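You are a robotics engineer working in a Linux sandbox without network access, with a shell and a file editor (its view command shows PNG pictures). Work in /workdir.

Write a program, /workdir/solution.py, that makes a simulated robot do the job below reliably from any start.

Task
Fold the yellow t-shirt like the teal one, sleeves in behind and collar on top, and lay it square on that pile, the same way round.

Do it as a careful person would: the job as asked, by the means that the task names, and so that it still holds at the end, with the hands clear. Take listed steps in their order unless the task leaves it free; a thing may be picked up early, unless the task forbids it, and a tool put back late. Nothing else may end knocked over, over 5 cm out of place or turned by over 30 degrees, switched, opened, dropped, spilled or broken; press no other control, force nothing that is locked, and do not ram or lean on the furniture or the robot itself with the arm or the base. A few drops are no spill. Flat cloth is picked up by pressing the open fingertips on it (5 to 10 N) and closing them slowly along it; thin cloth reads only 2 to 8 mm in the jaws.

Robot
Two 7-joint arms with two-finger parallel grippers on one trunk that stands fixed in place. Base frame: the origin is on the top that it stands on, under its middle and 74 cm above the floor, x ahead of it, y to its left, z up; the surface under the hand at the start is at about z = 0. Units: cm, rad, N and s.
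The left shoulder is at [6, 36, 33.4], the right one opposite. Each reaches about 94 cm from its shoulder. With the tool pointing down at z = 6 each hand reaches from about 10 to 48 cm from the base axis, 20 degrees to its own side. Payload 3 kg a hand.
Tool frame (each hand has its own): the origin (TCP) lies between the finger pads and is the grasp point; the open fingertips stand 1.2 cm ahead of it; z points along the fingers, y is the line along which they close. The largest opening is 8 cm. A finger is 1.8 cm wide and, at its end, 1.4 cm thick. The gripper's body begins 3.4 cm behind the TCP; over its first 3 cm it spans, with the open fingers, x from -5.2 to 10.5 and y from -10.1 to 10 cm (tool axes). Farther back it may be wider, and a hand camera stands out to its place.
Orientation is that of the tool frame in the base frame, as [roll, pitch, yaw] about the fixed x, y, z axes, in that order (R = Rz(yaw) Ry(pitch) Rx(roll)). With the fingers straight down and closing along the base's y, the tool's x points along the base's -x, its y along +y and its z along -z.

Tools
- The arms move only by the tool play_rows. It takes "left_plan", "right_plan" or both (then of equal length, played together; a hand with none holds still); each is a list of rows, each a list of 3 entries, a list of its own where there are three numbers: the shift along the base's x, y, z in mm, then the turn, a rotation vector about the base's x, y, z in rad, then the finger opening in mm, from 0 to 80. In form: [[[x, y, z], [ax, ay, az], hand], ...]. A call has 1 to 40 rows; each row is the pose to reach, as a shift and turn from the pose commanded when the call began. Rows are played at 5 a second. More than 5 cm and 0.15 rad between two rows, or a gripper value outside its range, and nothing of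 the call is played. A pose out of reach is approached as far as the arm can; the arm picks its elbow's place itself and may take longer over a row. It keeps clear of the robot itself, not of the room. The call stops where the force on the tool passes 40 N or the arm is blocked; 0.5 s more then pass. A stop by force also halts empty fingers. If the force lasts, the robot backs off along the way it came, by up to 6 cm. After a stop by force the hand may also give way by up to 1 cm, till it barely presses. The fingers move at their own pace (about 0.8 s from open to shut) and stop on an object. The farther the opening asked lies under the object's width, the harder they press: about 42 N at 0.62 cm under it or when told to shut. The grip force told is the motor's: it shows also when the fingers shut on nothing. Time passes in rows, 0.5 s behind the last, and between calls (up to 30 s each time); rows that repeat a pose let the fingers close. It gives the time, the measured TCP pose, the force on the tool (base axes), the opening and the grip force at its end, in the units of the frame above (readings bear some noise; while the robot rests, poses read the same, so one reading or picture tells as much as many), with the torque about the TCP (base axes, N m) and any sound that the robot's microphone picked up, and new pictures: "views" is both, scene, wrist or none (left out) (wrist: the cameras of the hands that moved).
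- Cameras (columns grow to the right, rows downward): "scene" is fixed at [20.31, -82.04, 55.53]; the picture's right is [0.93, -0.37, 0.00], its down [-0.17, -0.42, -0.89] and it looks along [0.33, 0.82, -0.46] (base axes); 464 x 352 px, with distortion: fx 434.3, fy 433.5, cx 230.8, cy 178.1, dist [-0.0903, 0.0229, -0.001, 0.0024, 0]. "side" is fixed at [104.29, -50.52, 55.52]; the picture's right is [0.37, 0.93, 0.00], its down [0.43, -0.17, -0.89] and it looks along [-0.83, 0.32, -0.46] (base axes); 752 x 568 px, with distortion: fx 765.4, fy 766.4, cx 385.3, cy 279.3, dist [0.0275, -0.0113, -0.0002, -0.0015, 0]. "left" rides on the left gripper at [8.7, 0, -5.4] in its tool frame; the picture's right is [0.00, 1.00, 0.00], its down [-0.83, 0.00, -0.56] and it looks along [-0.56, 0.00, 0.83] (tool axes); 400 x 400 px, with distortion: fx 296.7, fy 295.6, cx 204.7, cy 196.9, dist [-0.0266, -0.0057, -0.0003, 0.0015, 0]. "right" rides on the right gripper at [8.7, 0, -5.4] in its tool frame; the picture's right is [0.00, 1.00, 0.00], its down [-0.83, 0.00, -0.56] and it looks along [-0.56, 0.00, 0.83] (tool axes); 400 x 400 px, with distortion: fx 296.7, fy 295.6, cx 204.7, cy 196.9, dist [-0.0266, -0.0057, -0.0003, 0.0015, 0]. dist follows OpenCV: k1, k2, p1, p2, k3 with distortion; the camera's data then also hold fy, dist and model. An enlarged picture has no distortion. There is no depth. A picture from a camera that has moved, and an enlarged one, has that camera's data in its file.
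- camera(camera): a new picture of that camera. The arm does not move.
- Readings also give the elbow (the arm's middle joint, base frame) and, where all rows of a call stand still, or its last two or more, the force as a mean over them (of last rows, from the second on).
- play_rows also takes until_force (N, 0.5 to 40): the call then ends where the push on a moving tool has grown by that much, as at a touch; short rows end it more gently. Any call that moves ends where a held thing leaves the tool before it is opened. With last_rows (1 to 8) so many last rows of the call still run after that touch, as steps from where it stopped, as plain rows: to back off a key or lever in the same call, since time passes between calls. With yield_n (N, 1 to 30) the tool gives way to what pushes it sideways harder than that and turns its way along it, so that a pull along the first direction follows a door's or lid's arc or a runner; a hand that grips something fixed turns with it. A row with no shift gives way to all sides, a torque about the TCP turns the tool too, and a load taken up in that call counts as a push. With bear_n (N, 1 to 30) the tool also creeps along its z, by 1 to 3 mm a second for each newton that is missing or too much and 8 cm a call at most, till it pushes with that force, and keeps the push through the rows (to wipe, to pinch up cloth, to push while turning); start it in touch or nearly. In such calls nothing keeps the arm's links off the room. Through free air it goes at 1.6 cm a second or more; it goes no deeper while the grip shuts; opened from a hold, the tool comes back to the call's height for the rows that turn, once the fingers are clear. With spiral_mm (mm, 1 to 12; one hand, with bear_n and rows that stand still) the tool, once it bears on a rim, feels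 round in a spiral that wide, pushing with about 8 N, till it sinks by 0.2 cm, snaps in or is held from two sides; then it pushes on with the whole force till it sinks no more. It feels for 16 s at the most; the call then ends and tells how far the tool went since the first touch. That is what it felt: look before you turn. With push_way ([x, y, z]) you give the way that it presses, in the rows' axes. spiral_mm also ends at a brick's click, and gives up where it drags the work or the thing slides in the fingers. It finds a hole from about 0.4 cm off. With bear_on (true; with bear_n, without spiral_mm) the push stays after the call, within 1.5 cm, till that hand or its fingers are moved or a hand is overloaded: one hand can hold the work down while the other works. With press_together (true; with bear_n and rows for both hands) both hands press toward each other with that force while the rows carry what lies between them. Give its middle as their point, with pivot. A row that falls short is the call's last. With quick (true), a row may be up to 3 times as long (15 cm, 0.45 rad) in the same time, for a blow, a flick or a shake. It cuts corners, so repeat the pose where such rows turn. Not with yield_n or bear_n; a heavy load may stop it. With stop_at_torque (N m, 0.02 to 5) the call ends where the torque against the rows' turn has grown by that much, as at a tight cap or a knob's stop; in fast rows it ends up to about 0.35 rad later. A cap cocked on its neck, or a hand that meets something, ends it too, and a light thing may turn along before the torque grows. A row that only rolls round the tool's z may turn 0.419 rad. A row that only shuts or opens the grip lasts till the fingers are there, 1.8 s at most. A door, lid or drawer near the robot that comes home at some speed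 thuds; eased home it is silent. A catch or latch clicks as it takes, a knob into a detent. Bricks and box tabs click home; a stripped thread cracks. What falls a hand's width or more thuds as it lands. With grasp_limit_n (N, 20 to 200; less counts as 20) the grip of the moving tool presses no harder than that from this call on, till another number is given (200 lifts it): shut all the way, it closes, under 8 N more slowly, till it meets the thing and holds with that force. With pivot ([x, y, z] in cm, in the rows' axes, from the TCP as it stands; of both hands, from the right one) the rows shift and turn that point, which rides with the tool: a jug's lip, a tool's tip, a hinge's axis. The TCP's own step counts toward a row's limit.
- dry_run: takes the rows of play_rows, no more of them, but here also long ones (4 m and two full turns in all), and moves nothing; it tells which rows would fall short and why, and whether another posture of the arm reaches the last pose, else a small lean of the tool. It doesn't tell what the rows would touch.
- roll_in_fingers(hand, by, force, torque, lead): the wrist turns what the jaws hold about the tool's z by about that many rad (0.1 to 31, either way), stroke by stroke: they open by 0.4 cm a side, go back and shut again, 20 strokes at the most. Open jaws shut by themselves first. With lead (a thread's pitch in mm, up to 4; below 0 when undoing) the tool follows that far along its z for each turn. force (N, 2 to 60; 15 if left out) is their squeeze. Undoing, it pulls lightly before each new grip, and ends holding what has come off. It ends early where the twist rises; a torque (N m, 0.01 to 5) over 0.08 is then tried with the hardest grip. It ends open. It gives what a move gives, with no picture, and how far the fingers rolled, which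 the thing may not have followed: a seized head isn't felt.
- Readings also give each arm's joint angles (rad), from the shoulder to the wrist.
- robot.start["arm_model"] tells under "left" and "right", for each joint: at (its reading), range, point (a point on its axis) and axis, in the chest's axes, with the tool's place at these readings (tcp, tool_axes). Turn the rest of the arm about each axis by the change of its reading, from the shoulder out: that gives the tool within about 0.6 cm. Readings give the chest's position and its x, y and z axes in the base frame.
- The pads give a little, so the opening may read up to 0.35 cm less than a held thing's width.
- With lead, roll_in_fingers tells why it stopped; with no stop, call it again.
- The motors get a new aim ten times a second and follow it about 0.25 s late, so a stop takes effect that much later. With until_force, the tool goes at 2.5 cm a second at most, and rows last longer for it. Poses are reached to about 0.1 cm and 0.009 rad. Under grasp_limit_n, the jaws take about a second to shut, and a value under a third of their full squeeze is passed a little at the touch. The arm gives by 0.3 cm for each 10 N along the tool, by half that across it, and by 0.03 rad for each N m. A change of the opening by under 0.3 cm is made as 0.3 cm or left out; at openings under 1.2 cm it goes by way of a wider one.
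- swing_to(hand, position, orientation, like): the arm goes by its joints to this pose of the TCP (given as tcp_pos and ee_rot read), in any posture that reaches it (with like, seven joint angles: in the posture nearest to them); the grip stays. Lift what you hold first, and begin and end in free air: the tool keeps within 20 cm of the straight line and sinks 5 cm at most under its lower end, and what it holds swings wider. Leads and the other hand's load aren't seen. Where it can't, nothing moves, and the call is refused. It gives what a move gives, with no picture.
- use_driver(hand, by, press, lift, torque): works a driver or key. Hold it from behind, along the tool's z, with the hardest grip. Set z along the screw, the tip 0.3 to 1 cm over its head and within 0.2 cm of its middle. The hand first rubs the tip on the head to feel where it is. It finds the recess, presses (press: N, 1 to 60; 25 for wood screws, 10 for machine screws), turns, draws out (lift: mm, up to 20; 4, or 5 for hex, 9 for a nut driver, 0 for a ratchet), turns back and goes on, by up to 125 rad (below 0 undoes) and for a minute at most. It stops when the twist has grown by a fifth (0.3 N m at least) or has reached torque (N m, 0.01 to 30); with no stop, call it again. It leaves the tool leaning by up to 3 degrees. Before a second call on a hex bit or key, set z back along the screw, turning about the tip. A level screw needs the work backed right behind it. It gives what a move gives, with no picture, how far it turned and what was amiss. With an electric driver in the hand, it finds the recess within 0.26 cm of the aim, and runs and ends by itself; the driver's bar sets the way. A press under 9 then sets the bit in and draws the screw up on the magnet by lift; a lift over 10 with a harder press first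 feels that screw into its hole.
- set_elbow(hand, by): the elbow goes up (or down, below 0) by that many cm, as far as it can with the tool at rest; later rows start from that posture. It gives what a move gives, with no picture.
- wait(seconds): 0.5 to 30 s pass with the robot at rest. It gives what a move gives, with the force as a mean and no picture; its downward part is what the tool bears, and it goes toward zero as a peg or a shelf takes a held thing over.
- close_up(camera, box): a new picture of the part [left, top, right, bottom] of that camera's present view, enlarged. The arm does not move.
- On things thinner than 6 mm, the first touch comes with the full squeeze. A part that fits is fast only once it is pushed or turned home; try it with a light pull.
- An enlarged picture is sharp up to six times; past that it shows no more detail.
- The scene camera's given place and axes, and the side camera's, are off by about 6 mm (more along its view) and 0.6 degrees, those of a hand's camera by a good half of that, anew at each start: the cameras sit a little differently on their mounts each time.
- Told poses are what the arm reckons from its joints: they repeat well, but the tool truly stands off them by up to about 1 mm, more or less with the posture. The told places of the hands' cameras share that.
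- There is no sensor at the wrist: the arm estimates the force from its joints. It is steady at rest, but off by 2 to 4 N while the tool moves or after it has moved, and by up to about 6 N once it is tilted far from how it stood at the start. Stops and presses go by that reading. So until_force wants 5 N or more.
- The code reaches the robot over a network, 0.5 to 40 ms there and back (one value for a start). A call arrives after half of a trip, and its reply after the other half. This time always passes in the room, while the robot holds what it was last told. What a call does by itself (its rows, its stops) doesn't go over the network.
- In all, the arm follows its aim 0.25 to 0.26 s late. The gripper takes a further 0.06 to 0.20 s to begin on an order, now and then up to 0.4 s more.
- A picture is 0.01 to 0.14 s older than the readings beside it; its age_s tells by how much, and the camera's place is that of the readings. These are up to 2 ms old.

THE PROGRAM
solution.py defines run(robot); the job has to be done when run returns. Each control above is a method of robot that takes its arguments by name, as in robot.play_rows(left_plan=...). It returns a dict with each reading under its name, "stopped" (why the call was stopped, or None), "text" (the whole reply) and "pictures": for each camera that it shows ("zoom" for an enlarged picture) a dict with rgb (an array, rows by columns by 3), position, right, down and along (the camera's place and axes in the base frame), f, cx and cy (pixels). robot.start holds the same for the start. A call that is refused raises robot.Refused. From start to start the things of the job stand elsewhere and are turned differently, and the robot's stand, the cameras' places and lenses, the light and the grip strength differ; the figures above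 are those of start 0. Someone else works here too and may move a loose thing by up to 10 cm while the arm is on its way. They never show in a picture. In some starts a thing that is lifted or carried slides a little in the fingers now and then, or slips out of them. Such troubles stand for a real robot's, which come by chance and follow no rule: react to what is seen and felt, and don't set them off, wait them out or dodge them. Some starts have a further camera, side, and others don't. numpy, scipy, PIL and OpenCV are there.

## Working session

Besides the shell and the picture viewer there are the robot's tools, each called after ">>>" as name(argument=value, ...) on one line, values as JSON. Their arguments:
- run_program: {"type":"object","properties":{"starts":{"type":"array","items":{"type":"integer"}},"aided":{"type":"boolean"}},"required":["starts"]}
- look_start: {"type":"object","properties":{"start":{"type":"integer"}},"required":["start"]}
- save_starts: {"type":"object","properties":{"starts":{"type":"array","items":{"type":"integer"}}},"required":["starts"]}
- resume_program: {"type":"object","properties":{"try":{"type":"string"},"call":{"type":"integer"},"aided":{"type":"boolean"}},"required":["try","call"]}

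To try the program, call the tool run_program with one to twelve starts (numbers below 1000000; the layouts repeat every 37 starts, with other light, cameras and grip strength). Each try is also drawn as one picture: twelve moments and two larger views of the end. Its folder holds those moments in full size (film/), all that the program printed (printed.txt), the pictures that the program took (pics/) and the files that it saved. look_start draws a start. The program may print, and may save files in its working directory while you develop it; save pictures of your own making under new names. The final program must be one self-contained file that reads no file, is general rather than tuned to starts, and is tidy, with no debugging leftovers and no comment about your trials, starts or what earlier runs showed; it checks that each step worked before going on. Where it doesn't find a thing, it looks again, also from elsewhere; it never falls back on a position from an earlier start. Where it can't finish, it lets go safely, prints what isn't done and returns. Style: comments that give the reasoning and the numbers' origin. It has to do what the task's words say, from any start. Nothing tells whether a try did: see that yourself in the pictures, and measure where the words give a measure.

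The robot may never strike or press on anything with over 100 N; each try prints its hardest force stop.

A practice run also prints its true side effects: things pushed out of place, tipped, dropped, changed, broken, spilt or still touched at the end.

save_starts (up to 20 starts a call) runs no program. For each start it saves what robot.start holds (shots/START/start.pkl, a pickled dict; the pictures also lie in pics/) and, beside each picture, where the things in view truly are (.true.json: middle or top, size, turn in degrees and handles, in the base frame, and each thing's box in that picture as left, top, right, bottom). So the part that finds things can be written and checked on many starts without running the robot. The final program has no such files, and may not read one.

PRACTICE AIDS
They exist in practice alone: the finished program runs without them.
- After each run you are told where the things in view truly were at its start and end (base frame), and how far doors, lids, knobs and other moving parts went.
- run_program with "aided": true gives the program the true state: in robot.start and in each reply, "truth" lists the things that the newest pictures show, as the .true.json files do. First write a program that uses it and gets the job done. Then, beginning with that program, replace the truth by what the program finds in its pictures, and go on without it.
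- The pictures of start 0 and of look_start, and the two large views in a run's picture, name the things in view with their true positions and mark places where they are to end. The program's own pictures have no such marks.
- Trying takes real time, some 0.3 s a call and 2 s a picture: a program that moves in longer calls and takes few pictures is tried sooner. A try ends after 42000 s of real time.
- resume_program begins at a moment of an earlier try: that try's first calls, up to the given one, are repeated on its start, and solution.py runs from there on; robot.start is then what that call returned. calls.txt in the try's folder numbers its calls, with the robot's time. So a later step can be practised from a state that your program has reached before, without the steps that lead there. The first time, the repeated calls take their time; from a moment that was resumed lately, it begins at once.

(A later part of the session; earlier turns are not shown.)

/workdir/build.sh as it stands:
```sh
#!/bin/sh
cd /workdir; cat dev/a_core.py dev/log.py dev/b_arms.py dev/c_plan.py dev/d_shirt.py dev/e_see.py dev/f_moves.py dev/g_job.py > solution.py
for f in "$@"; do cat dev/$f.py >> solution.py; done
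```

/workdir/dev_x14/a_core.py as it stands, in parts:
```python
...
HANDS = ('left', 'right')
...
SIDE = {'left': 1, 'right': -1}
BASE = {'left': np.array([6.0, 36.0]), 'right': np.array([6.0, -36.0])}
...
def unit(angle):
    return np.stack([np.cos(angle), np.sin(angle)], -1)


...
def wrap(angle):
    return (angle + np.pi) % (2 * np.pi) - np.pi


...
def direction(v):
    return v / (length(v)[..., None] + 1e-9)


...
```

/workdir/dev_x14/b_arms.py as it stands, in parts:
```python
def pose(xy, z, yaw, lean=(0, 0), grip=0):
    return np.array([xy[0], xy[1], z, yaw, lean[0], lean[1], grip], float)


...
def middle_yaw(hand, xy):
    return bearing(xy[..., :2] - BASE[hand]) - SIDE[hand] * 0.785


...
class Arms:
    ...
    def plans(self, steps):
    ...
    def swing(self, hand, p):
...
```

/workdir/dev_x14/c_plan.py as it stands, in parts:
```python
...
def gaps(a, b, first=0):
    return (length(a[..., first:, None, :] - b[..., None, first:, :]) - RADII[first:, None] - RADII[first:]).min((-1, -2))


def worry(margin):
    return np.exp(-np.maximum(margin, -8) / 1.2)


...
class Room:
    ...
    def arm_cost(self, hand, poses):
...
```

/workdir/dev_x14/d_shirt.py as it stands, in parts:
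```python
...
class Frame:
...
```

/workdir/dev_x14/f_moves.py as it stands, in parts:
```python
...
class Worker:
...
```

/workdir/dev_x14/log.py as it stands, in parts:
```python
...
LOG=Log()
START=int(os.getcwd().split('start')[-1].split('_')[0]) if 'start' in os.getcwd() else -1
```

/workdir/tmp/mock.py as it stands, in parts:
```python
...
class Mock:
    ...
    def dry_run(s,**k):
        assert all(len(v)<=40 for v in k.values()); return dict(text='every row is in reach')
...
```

View /workdir/tmp/a.png

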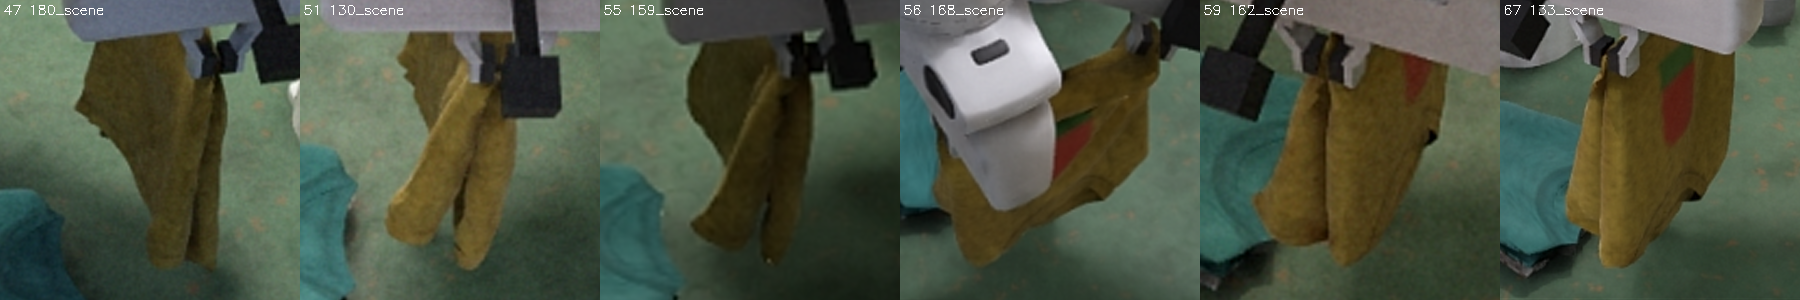

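```bash
cd /workdir && S='s/ e[0-9]+ q\[[^]]*\]//g; s/real=[0-9]+ //'; echo == 43; awk '/END LAY hem/{v=1} v' runs/027_start43/log.txt | sed -E "$S" | cut -c1-260 | head -32;  grep -B12 'END LAY hem' runs/027_start43/log.txt | sed -E "$S" | cut -c1-260; grep -E '^room|^waiting' runs/027_start43/log.txt
```

```text
== 43
END LAY hem [31.53, 13.29] 40 drag 3
m52 t=166.0 rows=16 l:[40.8, 39.9, 46.7, -1.4, -0.0, -0.0] F[1.7, -1.3, -0.5] w0.19 r:[59.1, 17.6, 46.5, 2.3, 0.2, 0.2] F[-1.5, 0.4, -0.2] w0.22  
m53 t=167.3 rows=3 l:[40.0, 41.0, 47.0, -1.4, -0.0, -0.0] F[0.7, -1.4, -0.5] w0.06 r:[60.0, 16.4, 47.0, 2.3, 0.2, 0.2] F[-0.5, 1.2, -2.0] w0.22 {'until_force': 6} stopped in row 3 (left hand): the held thing left the tool; the commanded pose is now the measure
stretch lacking -0.16
HANG PICS 091
HANG TRUTH [[62.6, 15.9, 45.7], [68.4, 19.5, 19.1], [54.1, 15.3, 0.1], [65.0, 5.3, 14.0]] neck [72.9, 8.9, 4.2] open 0.14 top 46.7 corners [[67.9, 22.5, 20.4], [53.3, 14.9, 1.4], [59.3, 7.0, 12.7], [74.1, 8.4, 5.4]]
m54 t=171.6 rows=17 l:[5.9, 11.4, 2.7, -1.4, -0.1, 0.3] F[2.4, -0.3, -0.1] w0.06 r:[25.5, -11.8, 2.7, 2.3, 0.0, -0.0] F[0.6, 0.2, -0.4] w0.19  
SETBACK the cloth slipped out of the fingers
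m55 t=172.7 rows=1 l:[5.9, 11.4, 2.7, -1.4, -0.1, 0.3] F[2.4, -0.2, -0.1] w3.16 r:[25.5, -11.8, 2.7, 2.3, 0.0, -0.0] F[-0.2, 0.2, -1.0] w3.19  
m56 t=174.7 rows=3 l:[6.6, 7.9, 14.2, -1.4, -0.1, 0.3] F[1.3, 0.2, 0.1] w7.97 r:[25.5, -11.8, 14.7, 2.3, 0.0, -0.0] F[0.6, 0.9, -1.0] w8.0  
m57 t=178.7 rows=swing l:[31.0, 27.7, 48.8, -1.5, -0.0, 0.2] F[-0.7, -0.8, -0.2] w7.97  
m58 t=180.9 rows=swing r:[31.0, -10.7, 50.0, 1.5, -0.0, -0.1] F[-0.1, 0.3, -1.1] w8.0  
LOOK open PICS 099
LOOK open TRUTH [[33.3, -15.1, -66.6], [27.4, -30.9, -72.5], [37.1, -18.9, -73.9], [43.4, -21.4, -73.9]] neck [26.5, -9.4, -73.7] open 0.22 top -65.4 corners [[28.2, -7.5, -73.1], [23.6, -15.8, -72.8], [26.4, -31.6, -72.7], [44.3, -21.0, -73.6]]
   pile inf None
m59 t=183.9 rows=swing l:[38.1, 24.0, 63.1, 0.0, -0.5, -0.0] F[-0.7, -1.2, -0.1] w7.97  
m60 t=186.1 rows=swing r:[38.1, -24.0, 63.1, -0.0, -0.5, 0.0] F[2.2, -0.9, -0.8] w8.0  
SURVEY PICS 103
SURVEY TRUTH [[33.3, -15.1, -66.6], [27.4, -30.9, -72.5], [37.1, -18.9, -73.9], [43.4, -21.4, -73.9]] neck [26.5, -9.4, -73.7] open 0.22 top -65.4 corners [[28.2, -7.5, -73.1], [23.6, -15.8, -72.8], [26.4, -31.6, -72.7], [44.3, -21.0, -73.6]]
m61 t=187.8 rows=swing l:[29.1, 36.0, 61.1, 0.0, -0.5, -0.0] F[0.8, -1.0, 0.7] w7.97  
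m62 t=189.2 rows=swing r:[29.1, -36.0, 61.1, -0.0, -0.5, 0.0] F[2.6, -0.2, 0.3] w8.0  
SURVEY PICS 108
SURVEY TRUTH [[33.3, -15.1, -66.6], [27.4, -30.9, -72.5], [37.1, -18.9, -73.9], [43.4, -21.4, -73.9]] neck [26.5, -9.4, -73.7] open 0.22 top -65.4 corners [[28.2, -7.5, -73.1], [23.6, -15.8, -72.8], [26.4, -31.6, -72.7], [44.3, -21.0, -73.6]]
m63 t=191.7 rows=swing l:[47.1, 24.1, 55.2, -0.0, -0.5, 0.0] F[-0.1, -0.6, -1.4] w7.97  
m64 t=193.2 rows=swing r:[47.2, -24.0, 55.1, 0.0, -0.5, -0.0] F[1.6, -1.0, -0.6] w8.0  
SURVEY PICS 112
SURVEY TRUTH [[33.3, -15.1, -66.6], [27.4, -30.9, -72.5], [37.1, -18.9, -73.9], [43.4, -21.4, -73.9]] neck [26.5, -9.4, -73.7] open 0.22 top -65.4 corners [[28.2, -7.5, -73.1], [23.6, -15.8, -72.8], [26.4, -31.6, -72.7], [44.3, -21.0, -73.6]]
FAILED Traceback (most recent call last):
  File "solution.py", line 1516, in run
    Test(robot).run()
    ~~~~~~~~~~~~~~~^^
  File "solution.py", line 1466, in run
sites side left [2.9, 3.0, 3.4]
sites side right [2.3, 2.7, 3.2]
sites hem left [0.9, 1.1, 1.1]
sites hem right [1.2, 1.6, 1.6]
m47 t=152.2 rows=swing l:[53.9, 35.0, 18.5, -2.4, -0.0, -0.0] F[0.9, -0.5, -1.0] w7.97  
m48 t=153.9 rows=swing r:[44.8, 7.7, 18.4, 1.2, -0.0, -0.0] F[1.1, 1.1, -0.8] w8.0  
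plan cost 1.42 extra 0.87 tries 0 swings 1
m49 t=154.9 rows=2 l:[53.9, 34.9, 10.5, -2.4, -0.0, -0.0] F[-0.1, 0.1, -1.1] w5.46 r:[44.7, 7.6, 10.5, 1.2, -0.0, -0.0] F[0.7, 0.3, -0.4] w5.49  
   still 0.0 0.03
   still 0.0 0.0
m50 t=156.2 rows=4 l:[53.9, 35.0, 1.7, -2.4, 0.0, 0.0] F[0.4, -0.4, -1.2] w2.98 r:[44.7, 7.7, 1.7, 1.2, -0.0, 0.0] F[1.0, -0.1, 0.3] w3.01  
m51 t=162.3 rows=4 l:[53.9, 34.9, 1.5, -2.4, 0.0, -0.0] F[-0.4, -0.3, 8.1] w0.19 r:[44.8, 7.8, 1.5, 1.2, 0.0, 0.0] F[-0.5, 1.5, 7.8] w0.31 {'bear_n': 8, 'push_way': [0, 0, -1]} 
END LAY hem [31.53, 13.29] 40 drag 3
room 0.11 [81.0, 33.0, 21.0, 35.0] [57.45, 31.44] 139
waiting [0.0, 0.0] 7.56
waiting [-48.0, -0.0] 4.26
waiting [12.0, -0.0] 3.42
```

```bash
cd /workdir && S='s/real=[0-9]+ //'; echo == 54; grep -E '^SIDE|^room|^docks|^sites side' runs/027_start54/log.txt; awk '/strip collar/{v=1} v' runs/027_start54/log.txt | sed -E "$S" | grep -v 'rows=swing' | cut -c1-330 | head -60 | awk '/ dry /{n++; if(n>8) next} {print}'
```

```text
== 54
room 0.1 [40.0, 38.0, 29.0, 68.0] [26.54, -44.41] 49
docks [(4.6, [-0.0, 21.0]), (4.7, [0.0, 17.0]), (5.1, [0.0, 13.0]), (5.8, [-0.0, 9.0])]
sites side left [1.0, 1.1, 1.3]
sites side right [1.6, 1.8, 2.1]
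SIDE berth [26.0, -6.0] 230 1 drag 14 last True
strip collar 0.22 [-0.95, 0.62] -0.01 edges [[9.3, 9.2, 9.2, 9.3, 9.2, 9.1, 9.0, 8.9, 8.7, 8.6, 8.6, 8.5], [9.2, 9.3, 9.3, 9.1, 9.0, 9.0, 8.9, 9.0, 8.9, 8.8, 8.7, 8.4]] bottom [-42.83, -43.21]
   dry left stop 0 of 6 [31.8, 16.2, 10.4, -1.2, -0.1, 0.1] ['the arm would meet the other arm; short by 1.1 cm and 0.0 rad']
   dry left stop 2 of 6 [28.8, 14.8, 7.9, -0.7, -0.2, 0.2] ['the arm would meet the other arm; short by 2.9 cm and 0.035 rad']
   dry left stop 5 of 6 [12.1, -4.6, 9.6, 0.3, 0.0, -0.1] ["the arm would meet the robot's body; short by 2.0 cm and 0.07 rad"]
   dry left stop 0 of 6 [32.4, 16.6, 10.4, -0.7, -0.1, 0.1] ['the arm would meet the other arm; short by 0.7 cm and 0.07 rad']
   dry left stop 4 of 6 [13.6, -3.1, 12.4, 0.3, -0.3, -0.1] ['the arm would meet the other arm; short by 3.4 cm and 0.087 rad']
   dry left stop 4 of 6 [16.0, -0.1, 14.2, 0.3, 0.1, 0.2] ['the arm would meet the other arm; short by 2.2 cm and 0.07 rad']
   dry left stop 5 of 6 [10.2, -7.6, 4.2, 0.3, -0.3, -0.1] ['the arm would meet the other arm; short by 2.4 cm and 0.105 rad']
   dry left stop 4 of 6 [19.1, 3.3, 16.0, -0.2, -0.3, 0.2] ['the arm would meet the other arm; short by 2.3 cm and 0.105 rad']
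plan cost 0.87 extra 0.0 tries 9 swings 3
m58 t=173.4 rows=3 l:[32.8, 17.4, 10.5, -0.2, -0.1, 0.0] F[1.0, 1.4, -0.3] w5.49 e1 q[0.5,-0.1,0.1,2.9,0.1,0.5,0.3] r:[45.4, 6.4, 10.5, 2.5, -0.1, 0.1] F[-0.2, -0.6, 0.0] w5.49 e1 q[0.7,0.4,0.1,2.1,0.1,0.6,-1.8]  
   still 0.0 0.0
   still 0.0 0.0
m59 t=174.8 rows=4 l:[31.4, 17.6, 1.9, -0.2, -0.1, 0.0] F[0.4, 0.8, 0.9] w4.0 e0 q[0.5,0.3,0.1,2.8,0.2,0.2,0.3] r:[44.6, 7.0, 1.8, 2.5, -0.1, 0.1] F[0.0, 0.0, 0.5] w3.97 e2 q[0.7,0.6,0.1,2.1,0.1,0.4,-1.8]  
m60 t=176.5 rows=4 l:[31.5, 17.4, 1.7, -0.2, -0.1, 0.0] F[2.2, -0.3, 8.9] w0.31 e1 q[0.5,0.3,0.1,2.8,0.2,0.2,0.3] r:[44.7, 7.1, 1.4, 2.5, -0.1, 0.1] F[-1.7, 0.1, 7.3] w0.25 e2 q[0.7,0.7,0.1,2.1,0.1,0.4,-1.8] {'bear_n': 8, 'push_way': [0, 0, -1]} 
REPINCH ['right'] [0.25]
m61 t=177.4 rows=2 r:[44.8, 6.9, 3.6, 2.5, -0.1, 0.1] F[-0.2, -0.8, -1.4] w4.06 e2 q[0.7,0.6,0.1,2.1,0.1,0.5,-1.8]  
m62 t=178.5 rows=3 r:[44.4, 7.2, 1.9, 2.5, -0.1, 0.1] F[0.7, -0.7, 0.0] w4.06 e2 q[0.7,0.6,0.1,2.1,0.1,0.4,-1.7]  
m63 t=184.6 rows=4 r:[44.4, 7.3, 1.5, 2.5, -0.1, 0.1] F[-1.2, -0.7, 6.6] w0.37 e2 q[0.7,0.7,0.1,2.1,0.1,0.5,-1.7] {'bear_n': 8, 'push_way': [0, 0, -1]} 
m64 t=187.6 rows=12 l:[13.9, -2.2, 12.6, -0.2, -0.0, 0.0] F[0.9, 0.4, 1.6] w0.31 ERR1.2 e1 q[0.6,-0.0,0.7,2.8,0.1,0.4,1.1] r:[26.9, -14.6, 12.3, 2.4, -0.2, -0.2] F[-0.8, 0.6, 0.3] w0.37 e2 q[0.5,-0.1,0.3,2.8,0.1,0.7,-1.7]  
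     | left hand out of reach, approached as far as the arm can: row 12 (row 12: the arm would meet the other arm; short by 1.4 cm and 0.0 rad)
m65 t=188.3 rows=1 l:[13.6, -2.7, 12.1, -0.2, -0.0, 0.0] F[1.4, 0.2, 0.0] w0.31 ERR2.7 e0 q[0.6,-0.0,0.8,2.7,0.0,0.4,1.1] r:[26.1, -15.5, 10.4, 2.4, -0.3, -0.3] F[-0.3, 1.7, 1.1] w0.37 e1 q[0.5,-0.1,0.3,2.8,0.0,0.7,-1.7]  
     | left hand out of reach, approached as far as the arm can: row 1 (row 1: the arm would meet the other arm; short by 2.7 cm and 0.0 rad)
m66 t=191.5 rows=1 l:[12.8, -3.8, 10.6, -0.2, -0.0, -0.0] F[2.3, 1.8, -1.0] w0.31 e3 q[2.3,0.1,-0.9,2.7,0.2,0.4,1.0] r:[25.6, -16.0, 9.4, 2.4, -0.3, -0.3] F[-1.5, -0.1, -0.5] w0.37 e0 q[0.5,-0.0,0.3,2.8,0.0,0.7,-1.7]  
     | left hand out of reach, approached as far as the arm can: row 1 (row 1: the arm would meet the robot's body; short by 0.5 cm and 0.0 rad)
m67 t=192.2 rows=1 l:[12.8, -3.8, 10.6, -0.2, -0.0, 0.0] F[1.6, 2.4, -0.6] w0.31 ERR3.1 e3 q[2.3,0.1,-0.9,2.7,0.2,0.4,1.0] r:[25.1, -16.6, 8.4, 2.4, -0.3, -0.3] F[-0.4, 2.1, -0.1] w0.37 e0 q[0.5,0.0,0.3,2.8,0.0,0.7,-1.6]  
     | left hand out of reach, approached as far as the arm can: row 1 (row 1: the arm would meet the robot's body; short by 3.2 cm and 0.0 rad)
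SETBACK an arm fell short
m68 t=193.6 rows=1 l:[12.8, -3.8, 10.6, -0.2, -0.0, 0.0] F[1.5, 2.7, -0.6] w3.22 e3 q[2.3,0.1,-0.9,2.7,0.2,0.4,1.0] r:[25.1, -16.6, 8.4, 2.4, -0.3, -0.3] F[-0.2, 1.9, -0.1] w3.16 e0 q[0.5,0.0,0.3,2.8,0.0,0.7,-1.6]  
m69 t=195.2 rows=3 l:[12.8, -3.7, 22.6, -0.2, -0.0, 0.0] F[0.5, 1.9, -0.9] w7.97 e9 q[2.2,-0.4,-0.8,2.7,-0.4,0.8,1.5] r:[28.6, -13.2, 19.3, 2.4, -0.3, -0.3] F[-1.4, 0.1, -1.5] w8.0 e2 q[0.5,-0.2,0.3,2.7,0.1,1.1,-1.7]  
LOOK strip PICS 125
LOOK strip TRUTH [[8.4, -10.2, 0.2], [15.7, -17.8, 0.5], [15.5, -5.6, 1.2], [22.2, -13.3, 1.1]] neck [15.6, -18.8, 0.2] open 0.29 top 3.7 corners [[18.4, -23.2, 0.2], [33.6, -8.0, 1.8], [19.9, 4.5, 1.5], [6.6, -7.3, 0.3]]
   pile 0.2 ([0.0, 0.0], np.float64(0.1))
area 414 print 0.0
strip collar 0.2 [-3.93, -0.97] 0.13 edges [[-99.0, -99.0, -99.0, -99.0, -99.0, -99.0, 9.3, 9.6, 9.7, 9.8, 10.0, 10.9], [-99.0, -99.0, -99.0, -99.0, -99.0, -99.0, 9.1, 9.7, 9.8, 10.2, 10.5, 10.5]] bottom [99.0, 99.0]
tops [] corners [(0.34, [20.3, 4.9]), (0.5, [34.1, -7.7]), (0.64, [20.3, -23.0]), (0.78, [6.7, -6.1])]
CONE [19.43, -21.49] lobe 0 False
plan cost 0.45 extra 0.08 tries 2 swings 2
m76 t=215.8 rows=2 r:[20.2, -16.1, 9.2, 1.4, -0.1, -0.5] F[-0.3, -0.2, -0.2] w5.49 e0 q[0.9,-0.0,0.2,2.9,-0.2,0.8,-0.2]  
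   still 0.01 0.0
m77 t=217.2 rows=4 r:[19.5, -20.9, 2.1, 1.4, -0.1, -0.5] F[-1.6, 0.1, 0.8] w2.79 e2 q[0.8,0.2,0.1,2.9,-0.5,0.6,0.0]  
m78 t=223.3 rows=4 r:[19.5, -20.8, 1.9, 1.4, -0.1, -0.5] F[0.5, 0.2, 7.7] w0.25 e3 q[0.8,0.2,0.1,2.9,-0.5,0.6,0.0] {'bear_n': 8, 'push_way': [0, 0, -1]} 
m79 t=229.2 rows=26 r:[49.5, -26.5, 21.7, 2.1, -0.0, -0.0] F[-1.2, -1.0, -0.8] w0.25 e3 q[0.8,-0.2,-0.6,2.5,-0.1,0.7,-1.8]  
WATCH cone PICS 140
WATCH cone TRUTH [[43.0, -31.8, 0.6], [47.1, -27.1, 18.7], [44.3, -25.4, 6.8], [48.7, -22.4, 13.9]] neck [48.8, -25.8, 17.7] open 0.14 top 22.6 corners [[56.6, -24.9, 6.6], [44.5, -14.9, 0.6], [40.0, -24.0, 1.0], [48.2, -32.6, 9.6]]
WATCH cone TEAL [25.7, -44.5, 3.1] -42.0
WATCH cone TEALW [25.4, -44.3, 1.0] -45.0
SETBACK the trailing tip is out of reach
plan cost 0.08 extra 0.08 tries 0 swings 1
m82 t=240.3 rows=24 r:[47.5, -28.3, 22.0, 2.1, -0.0, 0.0] F[-0.2, 0.4, 0.3] w0.25 e4 q[0.7,-0.2,-0.6,2.6,-0.2,0.7,-1.8]  
WATCH cone PICS 146
WATCH cone TRUTH [[42.7, -34.3, 0.5], [45.1, -29.1, 19.1], [42.8, -28.0, 7.0], [46.6, -24.4, 14.0]] neck [46.9, -27.9, 18.1] open 0.13 top 22.9 corners [[47.1, -34.7, 10.1], [54.8, -26.8, 7.0], [42.6, -17.7, 0.4], [38.6, -27.0, 1.0]]
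WATCH cone TEAL [25.7, -44.5, 3.1] -42.0
WATCH cone TEALW [25.4, -44.3, 1.0] -45.0
SETBACK the trailing tip is out of reach
plan cost 0.08 extra 0.08 tries 0 swings 1
m85 t=251.5 rows=24 r:[47.5, -28.4, 22.0, 2.1, 0.0, 0.0] F[-0.5, -0.5, -0.2] w0.22 e4 q[0.7,-0.2,-0.6,2.6,-0.2,0.7,-1.8]  
```

```bash
cd /workdir && S='s/ e[0-9]+ q\[[^]]*\]//g; s/real=[0-9]+ //'; echo == 50; grep -E '^SIDE|^room|^docks|^sites side|^waiting|^PUSH ' runs/027_start50/log.txt | cut -c1-200; grep -B6 -m1 'SETBACK stopped' runs/027_start50/log.txt | sed -E "$S" | cut -c1-260; awk '/VARIANT/{v=1} v' runs/027_start50/log.txt | grep -E ' dry |clash|refused' | cut -c1-170 | head -12; grep -B3 'SETBACK stopped in row 3' runs/027_start50/log.txt | sed -E "$S" | cut -c1-300 | head -4; echo == 60;  grep -E '^SIDE|^room|^sites side|^waiting' runs/027_start60/log.txt | cut -c1-200; awk '/strip collar/{v=1} v' runs/027_start60/log.txt | grep -E ' dry |clash|refused' | cut -c1-170 | head -12; grep -h -E '^SIDE' runs/027_start{41,47,51,55,56,57,59,67}/log.txt
```

```text
== 50
room 0.11 [63.0, 29.0, 40.0, 40.0] [45.87, 10.53] 140
docks [(0.1, [0.0, 0.0]), (0.6, [-3.0, 0.0]), (0.6, [3.0, -0.0]), (0.7, [-6.0, -0.0])]
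waiting [0.0, 0.0] 5.34
docks [(0.7, [0.0, 0.0]), (1.2, [-6.0, -0.0]), (1.2, [-3.0, 0.0]), (1.2, [-9.0, 0.0])]
waiting [-30.0, -0.0] 3.55
docks [(0.2, [0.0, 0.0]), (0.7, [3.0, -0.0]), (0.7, [6.0, 0.0]), (0.7, [9.0, -0.0])]
waiting [15.0, 0.0] 5.45
PUSH left [-30.0, -0.0] lean 0.0 yaw 1.57 at [10.15, -0.0]
sites side left [4.7, 4.9, 5.0]
sites side right [3.5, 3.6, 3.7]
SIDE berth [42.0, 20.0] 120 1 drag 14 last True
PUSH left [11.9, -0.32] lean 0.0 yaw 1.57 at [-10.15, 0.0]
PUSH right [-12.17, 0.14] lean 0.45 yaw -1.57 at [10.69, 0.02]
SIDE berth [48.0, 24.0] 320 -1 drag 14 last True
m54 t=175.2 rows=2 l:[21.4, 15.2, 9.7, -0.8, -0.3, 0.3] F[-2.2, -0.3, -0.4] w5.51 r:[41.6, -4.7, 10.4, 2.4, -0.0, -0.0] F[1.4, -0.9, 2.2] w5.51  
   still 0.0 0.0
   still 0.0 0.0
m55 t=176.6 rows=4 l:[18.8, 17.6, 1.9, -0.8, -0.3, 0.3] F[-2.1, -0.3, 0.1] w3.0 r:[41.7, -4.7, 1.6, 2.4, -0.0, -0.0] F[1.0, -1.3, 3.1] w3.0  
m56 t=178.5 rows=4 l:[18.8, 17.6, 1.8, -0.8, -0.3, 0.3] F[-0.8, -0.4, 5.8] w0.19 r:[41.8, -4.6, 1.5, 2.4, 0.0, 0.0] F[-1.5, 0.1, 10.1] w0.27 {'bear_n': 8, 'push_way': [0, 0, -1]} 
m57 t=179.1 rows=16 l:[18.8, 17.6, 1.7, -0.8, -0.3, 0.3] F[-2.5, -0.7, 9.7] w0.19 ERR29.6 r:[41.7, -4.6, 1.6, 2.4, 0.0, 0.0] F[0.4, 0.1, 2.1] w0.27 ERR12.2  stopped in row 1 (left hand): the force on the tool passed its limit at 40 N (the readings are from aft
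SETBACK stopped in row 1 (left hand): the force on the tool passed its limit at 40 N (the readings are from after the stop); the commanded pose is now the measured one
   clash ['left'] stop 1
   dry left stop 1 of 11 [38.3, 15.3, 6.0, -0.4, 0.1, -0.0] ['the arm would meet the other arm; short by 1.3 cm and 0.0 rad']
   clash ['left'] stop 1
   clash ('left', 'right') stop 0
   clash ('left', 'right') stop 0
   clash ('left', 'right') stop 4
   clash ('left', 'right') stop 4
   clash ('left', 'right') stop 5
   swing refused left [38.2, 20.9, 18.3, 1.1, -0.1, -0.1] it found no way there; nothing moved
   clash ('left', 'right') stop 4
   clash ('left', 'right') stop 4
   clash ('left', 'right') stop 5
m260 t=661.7 rows=swing r:[31.9, 27.6, 18.6, 0.9, -0.0, 0.0] F[1.8, 0.1, 1.5] w7.98  
plan cost 0.41 extra 0.0 tries 0 swings 1
m261 t=663.4 rows=3 l:[39.1, 51.5, 14.8, -2.3, -0.2, -0.2] F[-1.0, -1.3, 0.4] w5.51 ERR5.5 r:[30.4, 30.3, 15.1, 0.9, -0.0, -0.0] F[1.3, 1.6, 1.6] w5.47 ERR6.7  stopped in row 3 (left hand): the arm was blocked (arm near the other arm); the commanded pose is now the measured one
SETBACK stopped in row 3 (left hand): the arm was blocked (arm near the other arm); the commanded pose is now the measured one
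== 60
room 0.12 [67.0, 29.0, 40.0, 40.0] [48.49, 18.09] 143
waiting [0.0, 0.0] 4.01
waiting [-36.0, -0.0] 2.58
waiting [12.0, 0.0] 4.56
sites side left [2.4, 2.7, 2.7]
sites side right [3.1, 3.5, 3.7]
SIDE berth [48.0, 26.0] 320 -1 drag 14 last True
SIDE berth [36.0, 22.0] 70 -1 drag 14 last True
SIDE berth [36.0, 22.0] 70 -1 drag 14 last True
   clash ['left'] stop 1
   clash ['left'] stop 1
   clash ['left'] stop 1
   clash ['left'] stop 1
   clash ['left'] stop 1
   clash ['left'] stop 1
   clash ['left'] stop 1
   clash ['left'] stop 1
   clash ['left'] stop 1
   clash ['left'] stop 1
   clash ['left'] stop 1
   clash ['left'] stop 1
SIDE berth [42.0, -6.0] 140 1 drag 4 last True
SIDE berth [40.0, 10.0] 230 -1 drag 4 last True
SIDE berth [40.0, -6.0] 140 1 drag 4 last True
SIDE berth [26.0, -6.0] 230 1 drag 14 last True
SIDE berth [26.0, -6.0] 230 1 drag 14 last True
SIDE berth [42.0, -6.0] 140 1 drag 4 last True
SIDE berth [40.0, -4.0] 140 1 drag 4 last True
SIDE berth [32.0, -14.0] 140 -1 drag 14 last True
SIDE berth [26.0, -6.0] 230 1 drag 14 last True
SIDE berth [40.0, -10.0] 130 1 drag 4 last True
```

```bash
cd /workdir && cat dev/dry.py; cat tmp/base.py; cat tmp/t70.py; cat dev/air.py | head -80; wc -l tmp/mock.py
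```

```text
# ---- practice only: swings and dry runs alone (after air) ----
def survey(self):
    if Virtual.poly is not None: return Shape(self.look(self.centre),self.centre,0.5)
    shape=_survey(self); Virtual.job=self; Virtual.poly=shape.outline
    return shape
def take(self,shape,plans,opening=30,thickness=0):
    if not plans: raise NoWay('no place')
    names=list(_stack()); LOG('TAKE',names[1:4])
    plan,hover,stops=self.approach(plans,opening)
    if 'shake_out' in names and not self.holding: self.holding|=set(plan.pinching); self.swing(stops[-1])
    return stops[1:],plan.note
def _release(self,hands,opening=32): self.holding=set()
Job.survey=survey; Worker.take=take; Worker.move=lambda *a,**k:None
Worker.carry_and_lay=lambda self,*a,**k:(self.release(HANDS),[])[1]
Worker.look=lambda self,target:[_fake(self,target)]
def _fake(self,target):
    class A:
        def now(s,h): return camera_pose(np.array([*target,70.0]),target+[0.01,0])
    LOG.last={}
    return _pic(A(),'left')
_run=run
def run(robot):
    global STARTS
    STARTS=[-1,-2,-3]+list(range(37)); _run(robot)
import sys,pickle,numpy as np
sys.path.insert(0,'/workdir/tmp')
src=''.join(open(f'/workdir/dev/{f}.py').read() for f in ('a_core','b_arms','c_plan','d_shirt','e_see','f_moves','g_job'))
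class L_:
    def __call__(s,*a): pass
LOG=L_()
exec(src)
LAY=pickle.load(open('/workdir/tmp/layouts.pkl','rb')); LAY[25].update(ways=LAY[26]['ways'],edges=LAY[26]['edges'])
def room_of(n,by=(0,0)):
    l=LAY[n]; e=l['edges'].copy()
    if n==21: e[2]=5
    elif l['pile'][1]<0: e[1]=120-e[3]
    else: e[2]=120-e[0]
    f=Frame(l['pile'][:2],l['collar'])
    return Room(l['ways'],e,Frame(f(by),f.angle))
exec(open('/workdir/tmp/base.py').read())
import time
def show(room,s,home):
    parts=[round(min(e+Plan(room,facing(placed(s.frame,t)),twists=TWISTS[:3]).cost for e,t in st),1) for st in s.lay.later]
    dc=docking_costs(room,s.frame(s.lay.packet))
    return f"{s.total:.1f} @{s.frame([0,-21.5]).round().tolist()} {np.degrees(s.frame.angle):.0f} s{s.frame.sign} d{s.lay.drag} own{s.total-s.cost:.1f} {[float(p) for p in parts]} dock{home.local(room.docks[dc.argmin()][1].origin).round().tolist()} {dc.min():.1f}"
for n in map(int,sys.argv[1:]):
    r0=room_of(n); home=r0.pile
    t=time.time()
    for room in waiting_rooms(r0):
        room.docks=find_docks(room,home)
        best=sorted([s for h in HANDS for s in find_sites(room,side_lays(h,room),12)[:2]],key=lambda s:s.total)
        print(n,home.local(room.pile.origin).round().tolist(),*[show(room,s,home) for s in best[:1]],sep=' | ',flush=True)
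        if best[0].total<1.5: break
    print('   cpu',round(time.time()-t,1))


# ---- practice only: a virtual shirt, to test the arms' motions without waking the cloth ----
import sys
def _stack():
    fr=sys._getframe(1); names={}
    while fr: names.setdefault(fr.f_code.co_name,fr.f_locals); fr=fr.f_back
    return names
class Virtual:
    poly=None; red=None; n=0; job=None
def _pic(arms,h):
    p=arms.now(h); M=attitude(p).as_matrix(); room=Virtual.job.room
    c=dict(position=p[:3]+M@[8.7,0,-5.4],right=M@[0,1,0],down=M@[-.829,0,-.56],along=M@[-.56,0,.829],f=296.7,cx=200,cy=200)
    v,u=np.indices((400,400)); d=c['along']+((u-c['cx'])/c['f'])[...,None]*c['right']+((v-c['cy'])/c['f'])[...,None]*c['down']
    im=np.zeros((400,400,3),np.uint8); im[:]=(90,120,95)
    def fill(poly,z,col,where=None):
        Q=(c['position']+d*((z-c['position'][2])/np.minimum(d[...,2:],-1e-3)))[...,:2]
        m=np.zeros((1000,1000),np.uint8); cv2.fillPoly(m,[np.int32(np.round((np.array(poly)+90)*5*8))],1,shift=3)
        q=((Q+90)*5).astype(np.float32); hit=cv2.remap(m,q[...,0],q[...,1],cv2.INTER_NEAREST)>0
        if where: hit&=where(Q)
        im[hit]=col
    fill(room.pile(PILE_OUTLINE),3.8,(40,120,125))
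    for poly,col in ((Virtual.poly,(190,160,50)),(Virtual.red,(200,40,30))):
        if poly is not None:
            fill(poly,0.6,col,lambda Q:room.off_pile(Q)>-0.5); fill(poly,4.7,col,lambda Q:room.off_pile(Q)<1)
    return dict(c,rgb=im)
_picture,_release,_width,_survey=Arms.picture,Worker.release,Arms.width,Job.survey
def picture(self,camera):
    if Virtual.poly is None: return _picture(self,camera)
    LOG.last={}; names=_stack()
    if 'shake_out' in names and 'watch' in names:
        Virtual.poly,Virtual.red=names['shake_out']['frame']([(-5,0),(5,2),(4,30),(-4,30)]),None
    return _pic(self,camera)
def release(self,hands,wipe=(0,0)):
    _release(self,hands,wipe); names=_stack(); H=HALF_OUTLINE; V=Virtual
    if 'recover' in names or V.poly is None: return
    red=[(-3,-12),(3,-12),(3,-18),(-3,-18)]; V.red=None
    if 'shake_out' in names:
        site=names['shake_out']['site']; f=site.frame; V.n+=1; short=site.lay.pinches[0,1]+12.9; V.up=START%2==0
        if START%3==0 and V.n==1: V.poly=f([(-16,-30+short),(16,-30+short),(16,-14),(23,1),(-23,1),(-16,-14)])
        else:
            pts=np.r_[H[6:0:-1],H[:10]*[-1,1]]-[4,-27]; pts=np.c_[pts@[0.785,0.62],short-pts@[-0.62,0.785]]
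            V.poly=f(np.r_[[(24.5,1),(24.5,-3)],pts[1:],[(-24.5,-1),(-24.5,1)]])
            if V.up: V.red=f([(3,-10),(7,-10),(7,-6),(3,-6)])
    elif 'lay_by_end' in names:
        l=names['lay_by_end']; F=l['site'].frame; V.up=True; V.poly=F(mirrored(H))
        if V.up: V.red=F(red)
    elif 'lay_on_side' in names:
        F=self.berth; V.poly=F(np.r_[H*[-1,1],[(9.1,-43),(9.1,-2.2)],H[4::-1]]); V.up=False
        if V.up: V.red=F(red)
    elif 'fold_far_side' in names:
        V.poly=names['fold_far_side']['frame'](mirrored(np.r_[H[:5],[(9.1,-2.2),(9.1,-43)]]))
    elif 'fold_in_half' in names:
        f=names['fold_in_half']['frame']; V.poly=Frame(f([0,-11.3]),f.angle)(PILE_OUTLINE)
    elif 'land' in names: V.poly=self.room.pile(PILE_OUTLINE); V.red=self.room.pile(np.array(red)+[0,12])
def survey(self):
    if Virtual.poly is not None: return Shape(self.look(self.centre),self.centre,0.5)
    shape=_survey(self); Virtual.job=self
    if hasattr(self.arms.robot,'mock'): Virtual.poly=shape.outline; return shape
    c=shape.points.mean(0); h=min(HANDS,key=lambda h:length(c-BASE[h])); room=self.room
    self.swing({OTHER[h]:PARKED[OTHER[h]][0]}); yaw=middle_yaw(h,c)
    self.arms.swing(h,pose(c,20,yaw)); self.arms.move({h:pose(c,6,yaw,grip=80)},{h:pose(c,2.5,yaw,grip=80),'speed':8},{h:pose(c,2.5,yaw)})
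    k=np.argmin(room.edges-c@room.ways.T+100*((room.ways@(c-BASE[h]))<0)+100*(room.ways@(room.pile.origin-c)>15)); out=c+room.ways[k]*(room.edges[k]-c@room.ways[k]+20)
    self.arms.move({h:pose(c,30,yaw)},{h:pose(out,30,yaw)},{h:pose(out,30,yaw,grip=80)}); self.arms.reading=self.arms.robot.wait(seconds=1)
    LOG('DROPPED'); Virtual.poly=shape.outline
    return shape
_push=Worker.push_pile
def push_pile(self,goal,loaded):
    _push(self,goal,loaded)
    if loaded: Virtual.poly=self.room.pile(PILE_OUTLINE); Virtual.red=None
Worker.push_pile=push_pile
Arms.picture,Worker.release,Job.survey=picture,release,survey
Arms.width=lambda self,h:max(_width(self,h),0.3)
Shape.change=lambda *a:0
Log.shot=lambda *a:None
55 tmp/mock.py
```

```bash
cd /workdir && grep -B2 -m1 'SETBACK stopped in row 3' runs/027_start50/log.txt | cut -c1-330 | head -2; grep -B5 -m1 'SETBACK stopped in row 3' runs/027_start50/log.txt | grep swing | cut -c1-250; cat > dev/x15.py <<'EOF'


def run(robot):
    import pickle
    rng = np.random.default_rng(START)
    w = Worker(robot); arms = w.arms; out = []
    room = Room(unit(np.arange(4) * np.pi / 2), np.full(4, 999.), Frame((999, 0), 0))
    def config(mid, ang, z, gap, tw, ln):
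        ps = {}
        for k, h in enumerate(HANDS):
            xy = mid + SIDE[h] * gap / 2 * unit(ang)
            yaw = (ang + np.pi if h == 'left' else ang) + tw[k]
            m = middle_yaw(h, xy); yaw = m + wrap(yaw - m)
            lean = unit(yaw) * ln[k][0] + direction(xy - BASE[h]) * ln[k][1]
            ps[h] = pose(xy, z, yaw, lean, 0)
        return ps
    LE = [(0, 0)] * 3 + [(0.15, 0), (0.3, 0), (0.3, 0), (-0.15, 0), (-0.3, 0), (0, 0.3), (0, -0.3), (0, -0.55)]
    t0 = time.time()
    while time.time() - t0 < 600:
        mid = np.array([rng.uniform(15, 60), rng.uniform(-42, 42)]); ang = np.pi / 2 + rng.uniform(-1.7, 1.7)
        ready = config(mid, ang, 30, 32, (0, 0), ((0, 0), (0, 0)))
        sp = {h: room.arm_cost(h, ready[h][None]) for h in HANDS}
        if sum(c[1][0] for c in sp.values()) + worry(gaps(sp['left'][0], sp['right'][0]))[0] > 1.5: continue
        if w.swing(ready): continue
        n = 0
        for _ in range(200):
            if n >= 12: break
            m2 = mid + rng.normal(0, 6, 2); a2 = ang + rng.normal(0, 0.25); z = rng.choice([2, 2, 7, 14, 28])
            tw = rng.choice([0, 0, 0, 0.5, -0.5], 2); ln = [LE[i] for i in rng.integers(len(LE), size=2)]
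            gs = np.arange(30, 5, -0.8)
            path = [config(m2, a2, z, g, tw, ln) for g in gs]
            for h in HANDS:
                for p in path: p[h][3] = ready[h][3] + wrap(p[h][3] - ready[h][3])
            if sum(room.arm_cost(h, path[0][h][None])[1][0] for h in HANDS) > 6: continue
            n += 1
            now = {h: arms.now(h) for h in HANDS}
            steps = [{h: now[h] + t * (path[0][h] - now[h]) for h in HANDS} for t in np.linspace(0, 1, 9)[1:-1]] + path
            try: text = robot.dry_run(**arms.plans(steps))['text']
            except robot.Refused as e:
                LOG('refused', e); continue
            out.append((np.array([[s[h] for h in HANDS] for s in steps]), text, [arms.reading[h + '_joint angles'] for h in HANDS]))
        pickle.dump(out, open('cal.pkl', 'wb'))
    LOG('n', len(out))
EOF
./build.sh x15
```

```text
plan cost 0.41 extra 0.0 tries 0 swings 1
m261 t=663.4 real=7969 rows=3 l:[39.1, 51.5, 14.8, -2.3, -0.2, -0.2] F[-1.0, -1.3, 0.4] w5.51 ERR5.5 e1 q[-0.1,-0.1,-0.3,2.7,0.1,0.8,-2.8] r:[30.4, 30.3, 15.1, 0.9, -0.0, -0.0] F[1.3, 1.6, 1.6] w5.47 ERR6.7 e1 q[1.2,0.7,0.0,1.5,-0.0,0.9,0.4]  stopped in row 3 (left hand): the arm was blocked (arm near the other arm); the command
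m259 t=659.7 real=7949 rows=swing l:[38.8, 53.5, 17.9, -2.3, -0.2, -0.2] F[-1.2, -0.5, 1.2] w8.02 e0 q[-0.4,-0.1,-0.1,2.6,0.1,0.9,-2.9]  
m260 t=661.7 real=7958 rows=swing r:[31.9, 27.6, 18.6, 0.9, -0.0, 0.0] F[1.8, 0.1, 1.5] w7.98 e0 q[1.2,0.6,0.0,1.6,-0.0,0.9,0.3]  
plan cost 0.41 extra 0.0 tries 0 swings 1
```

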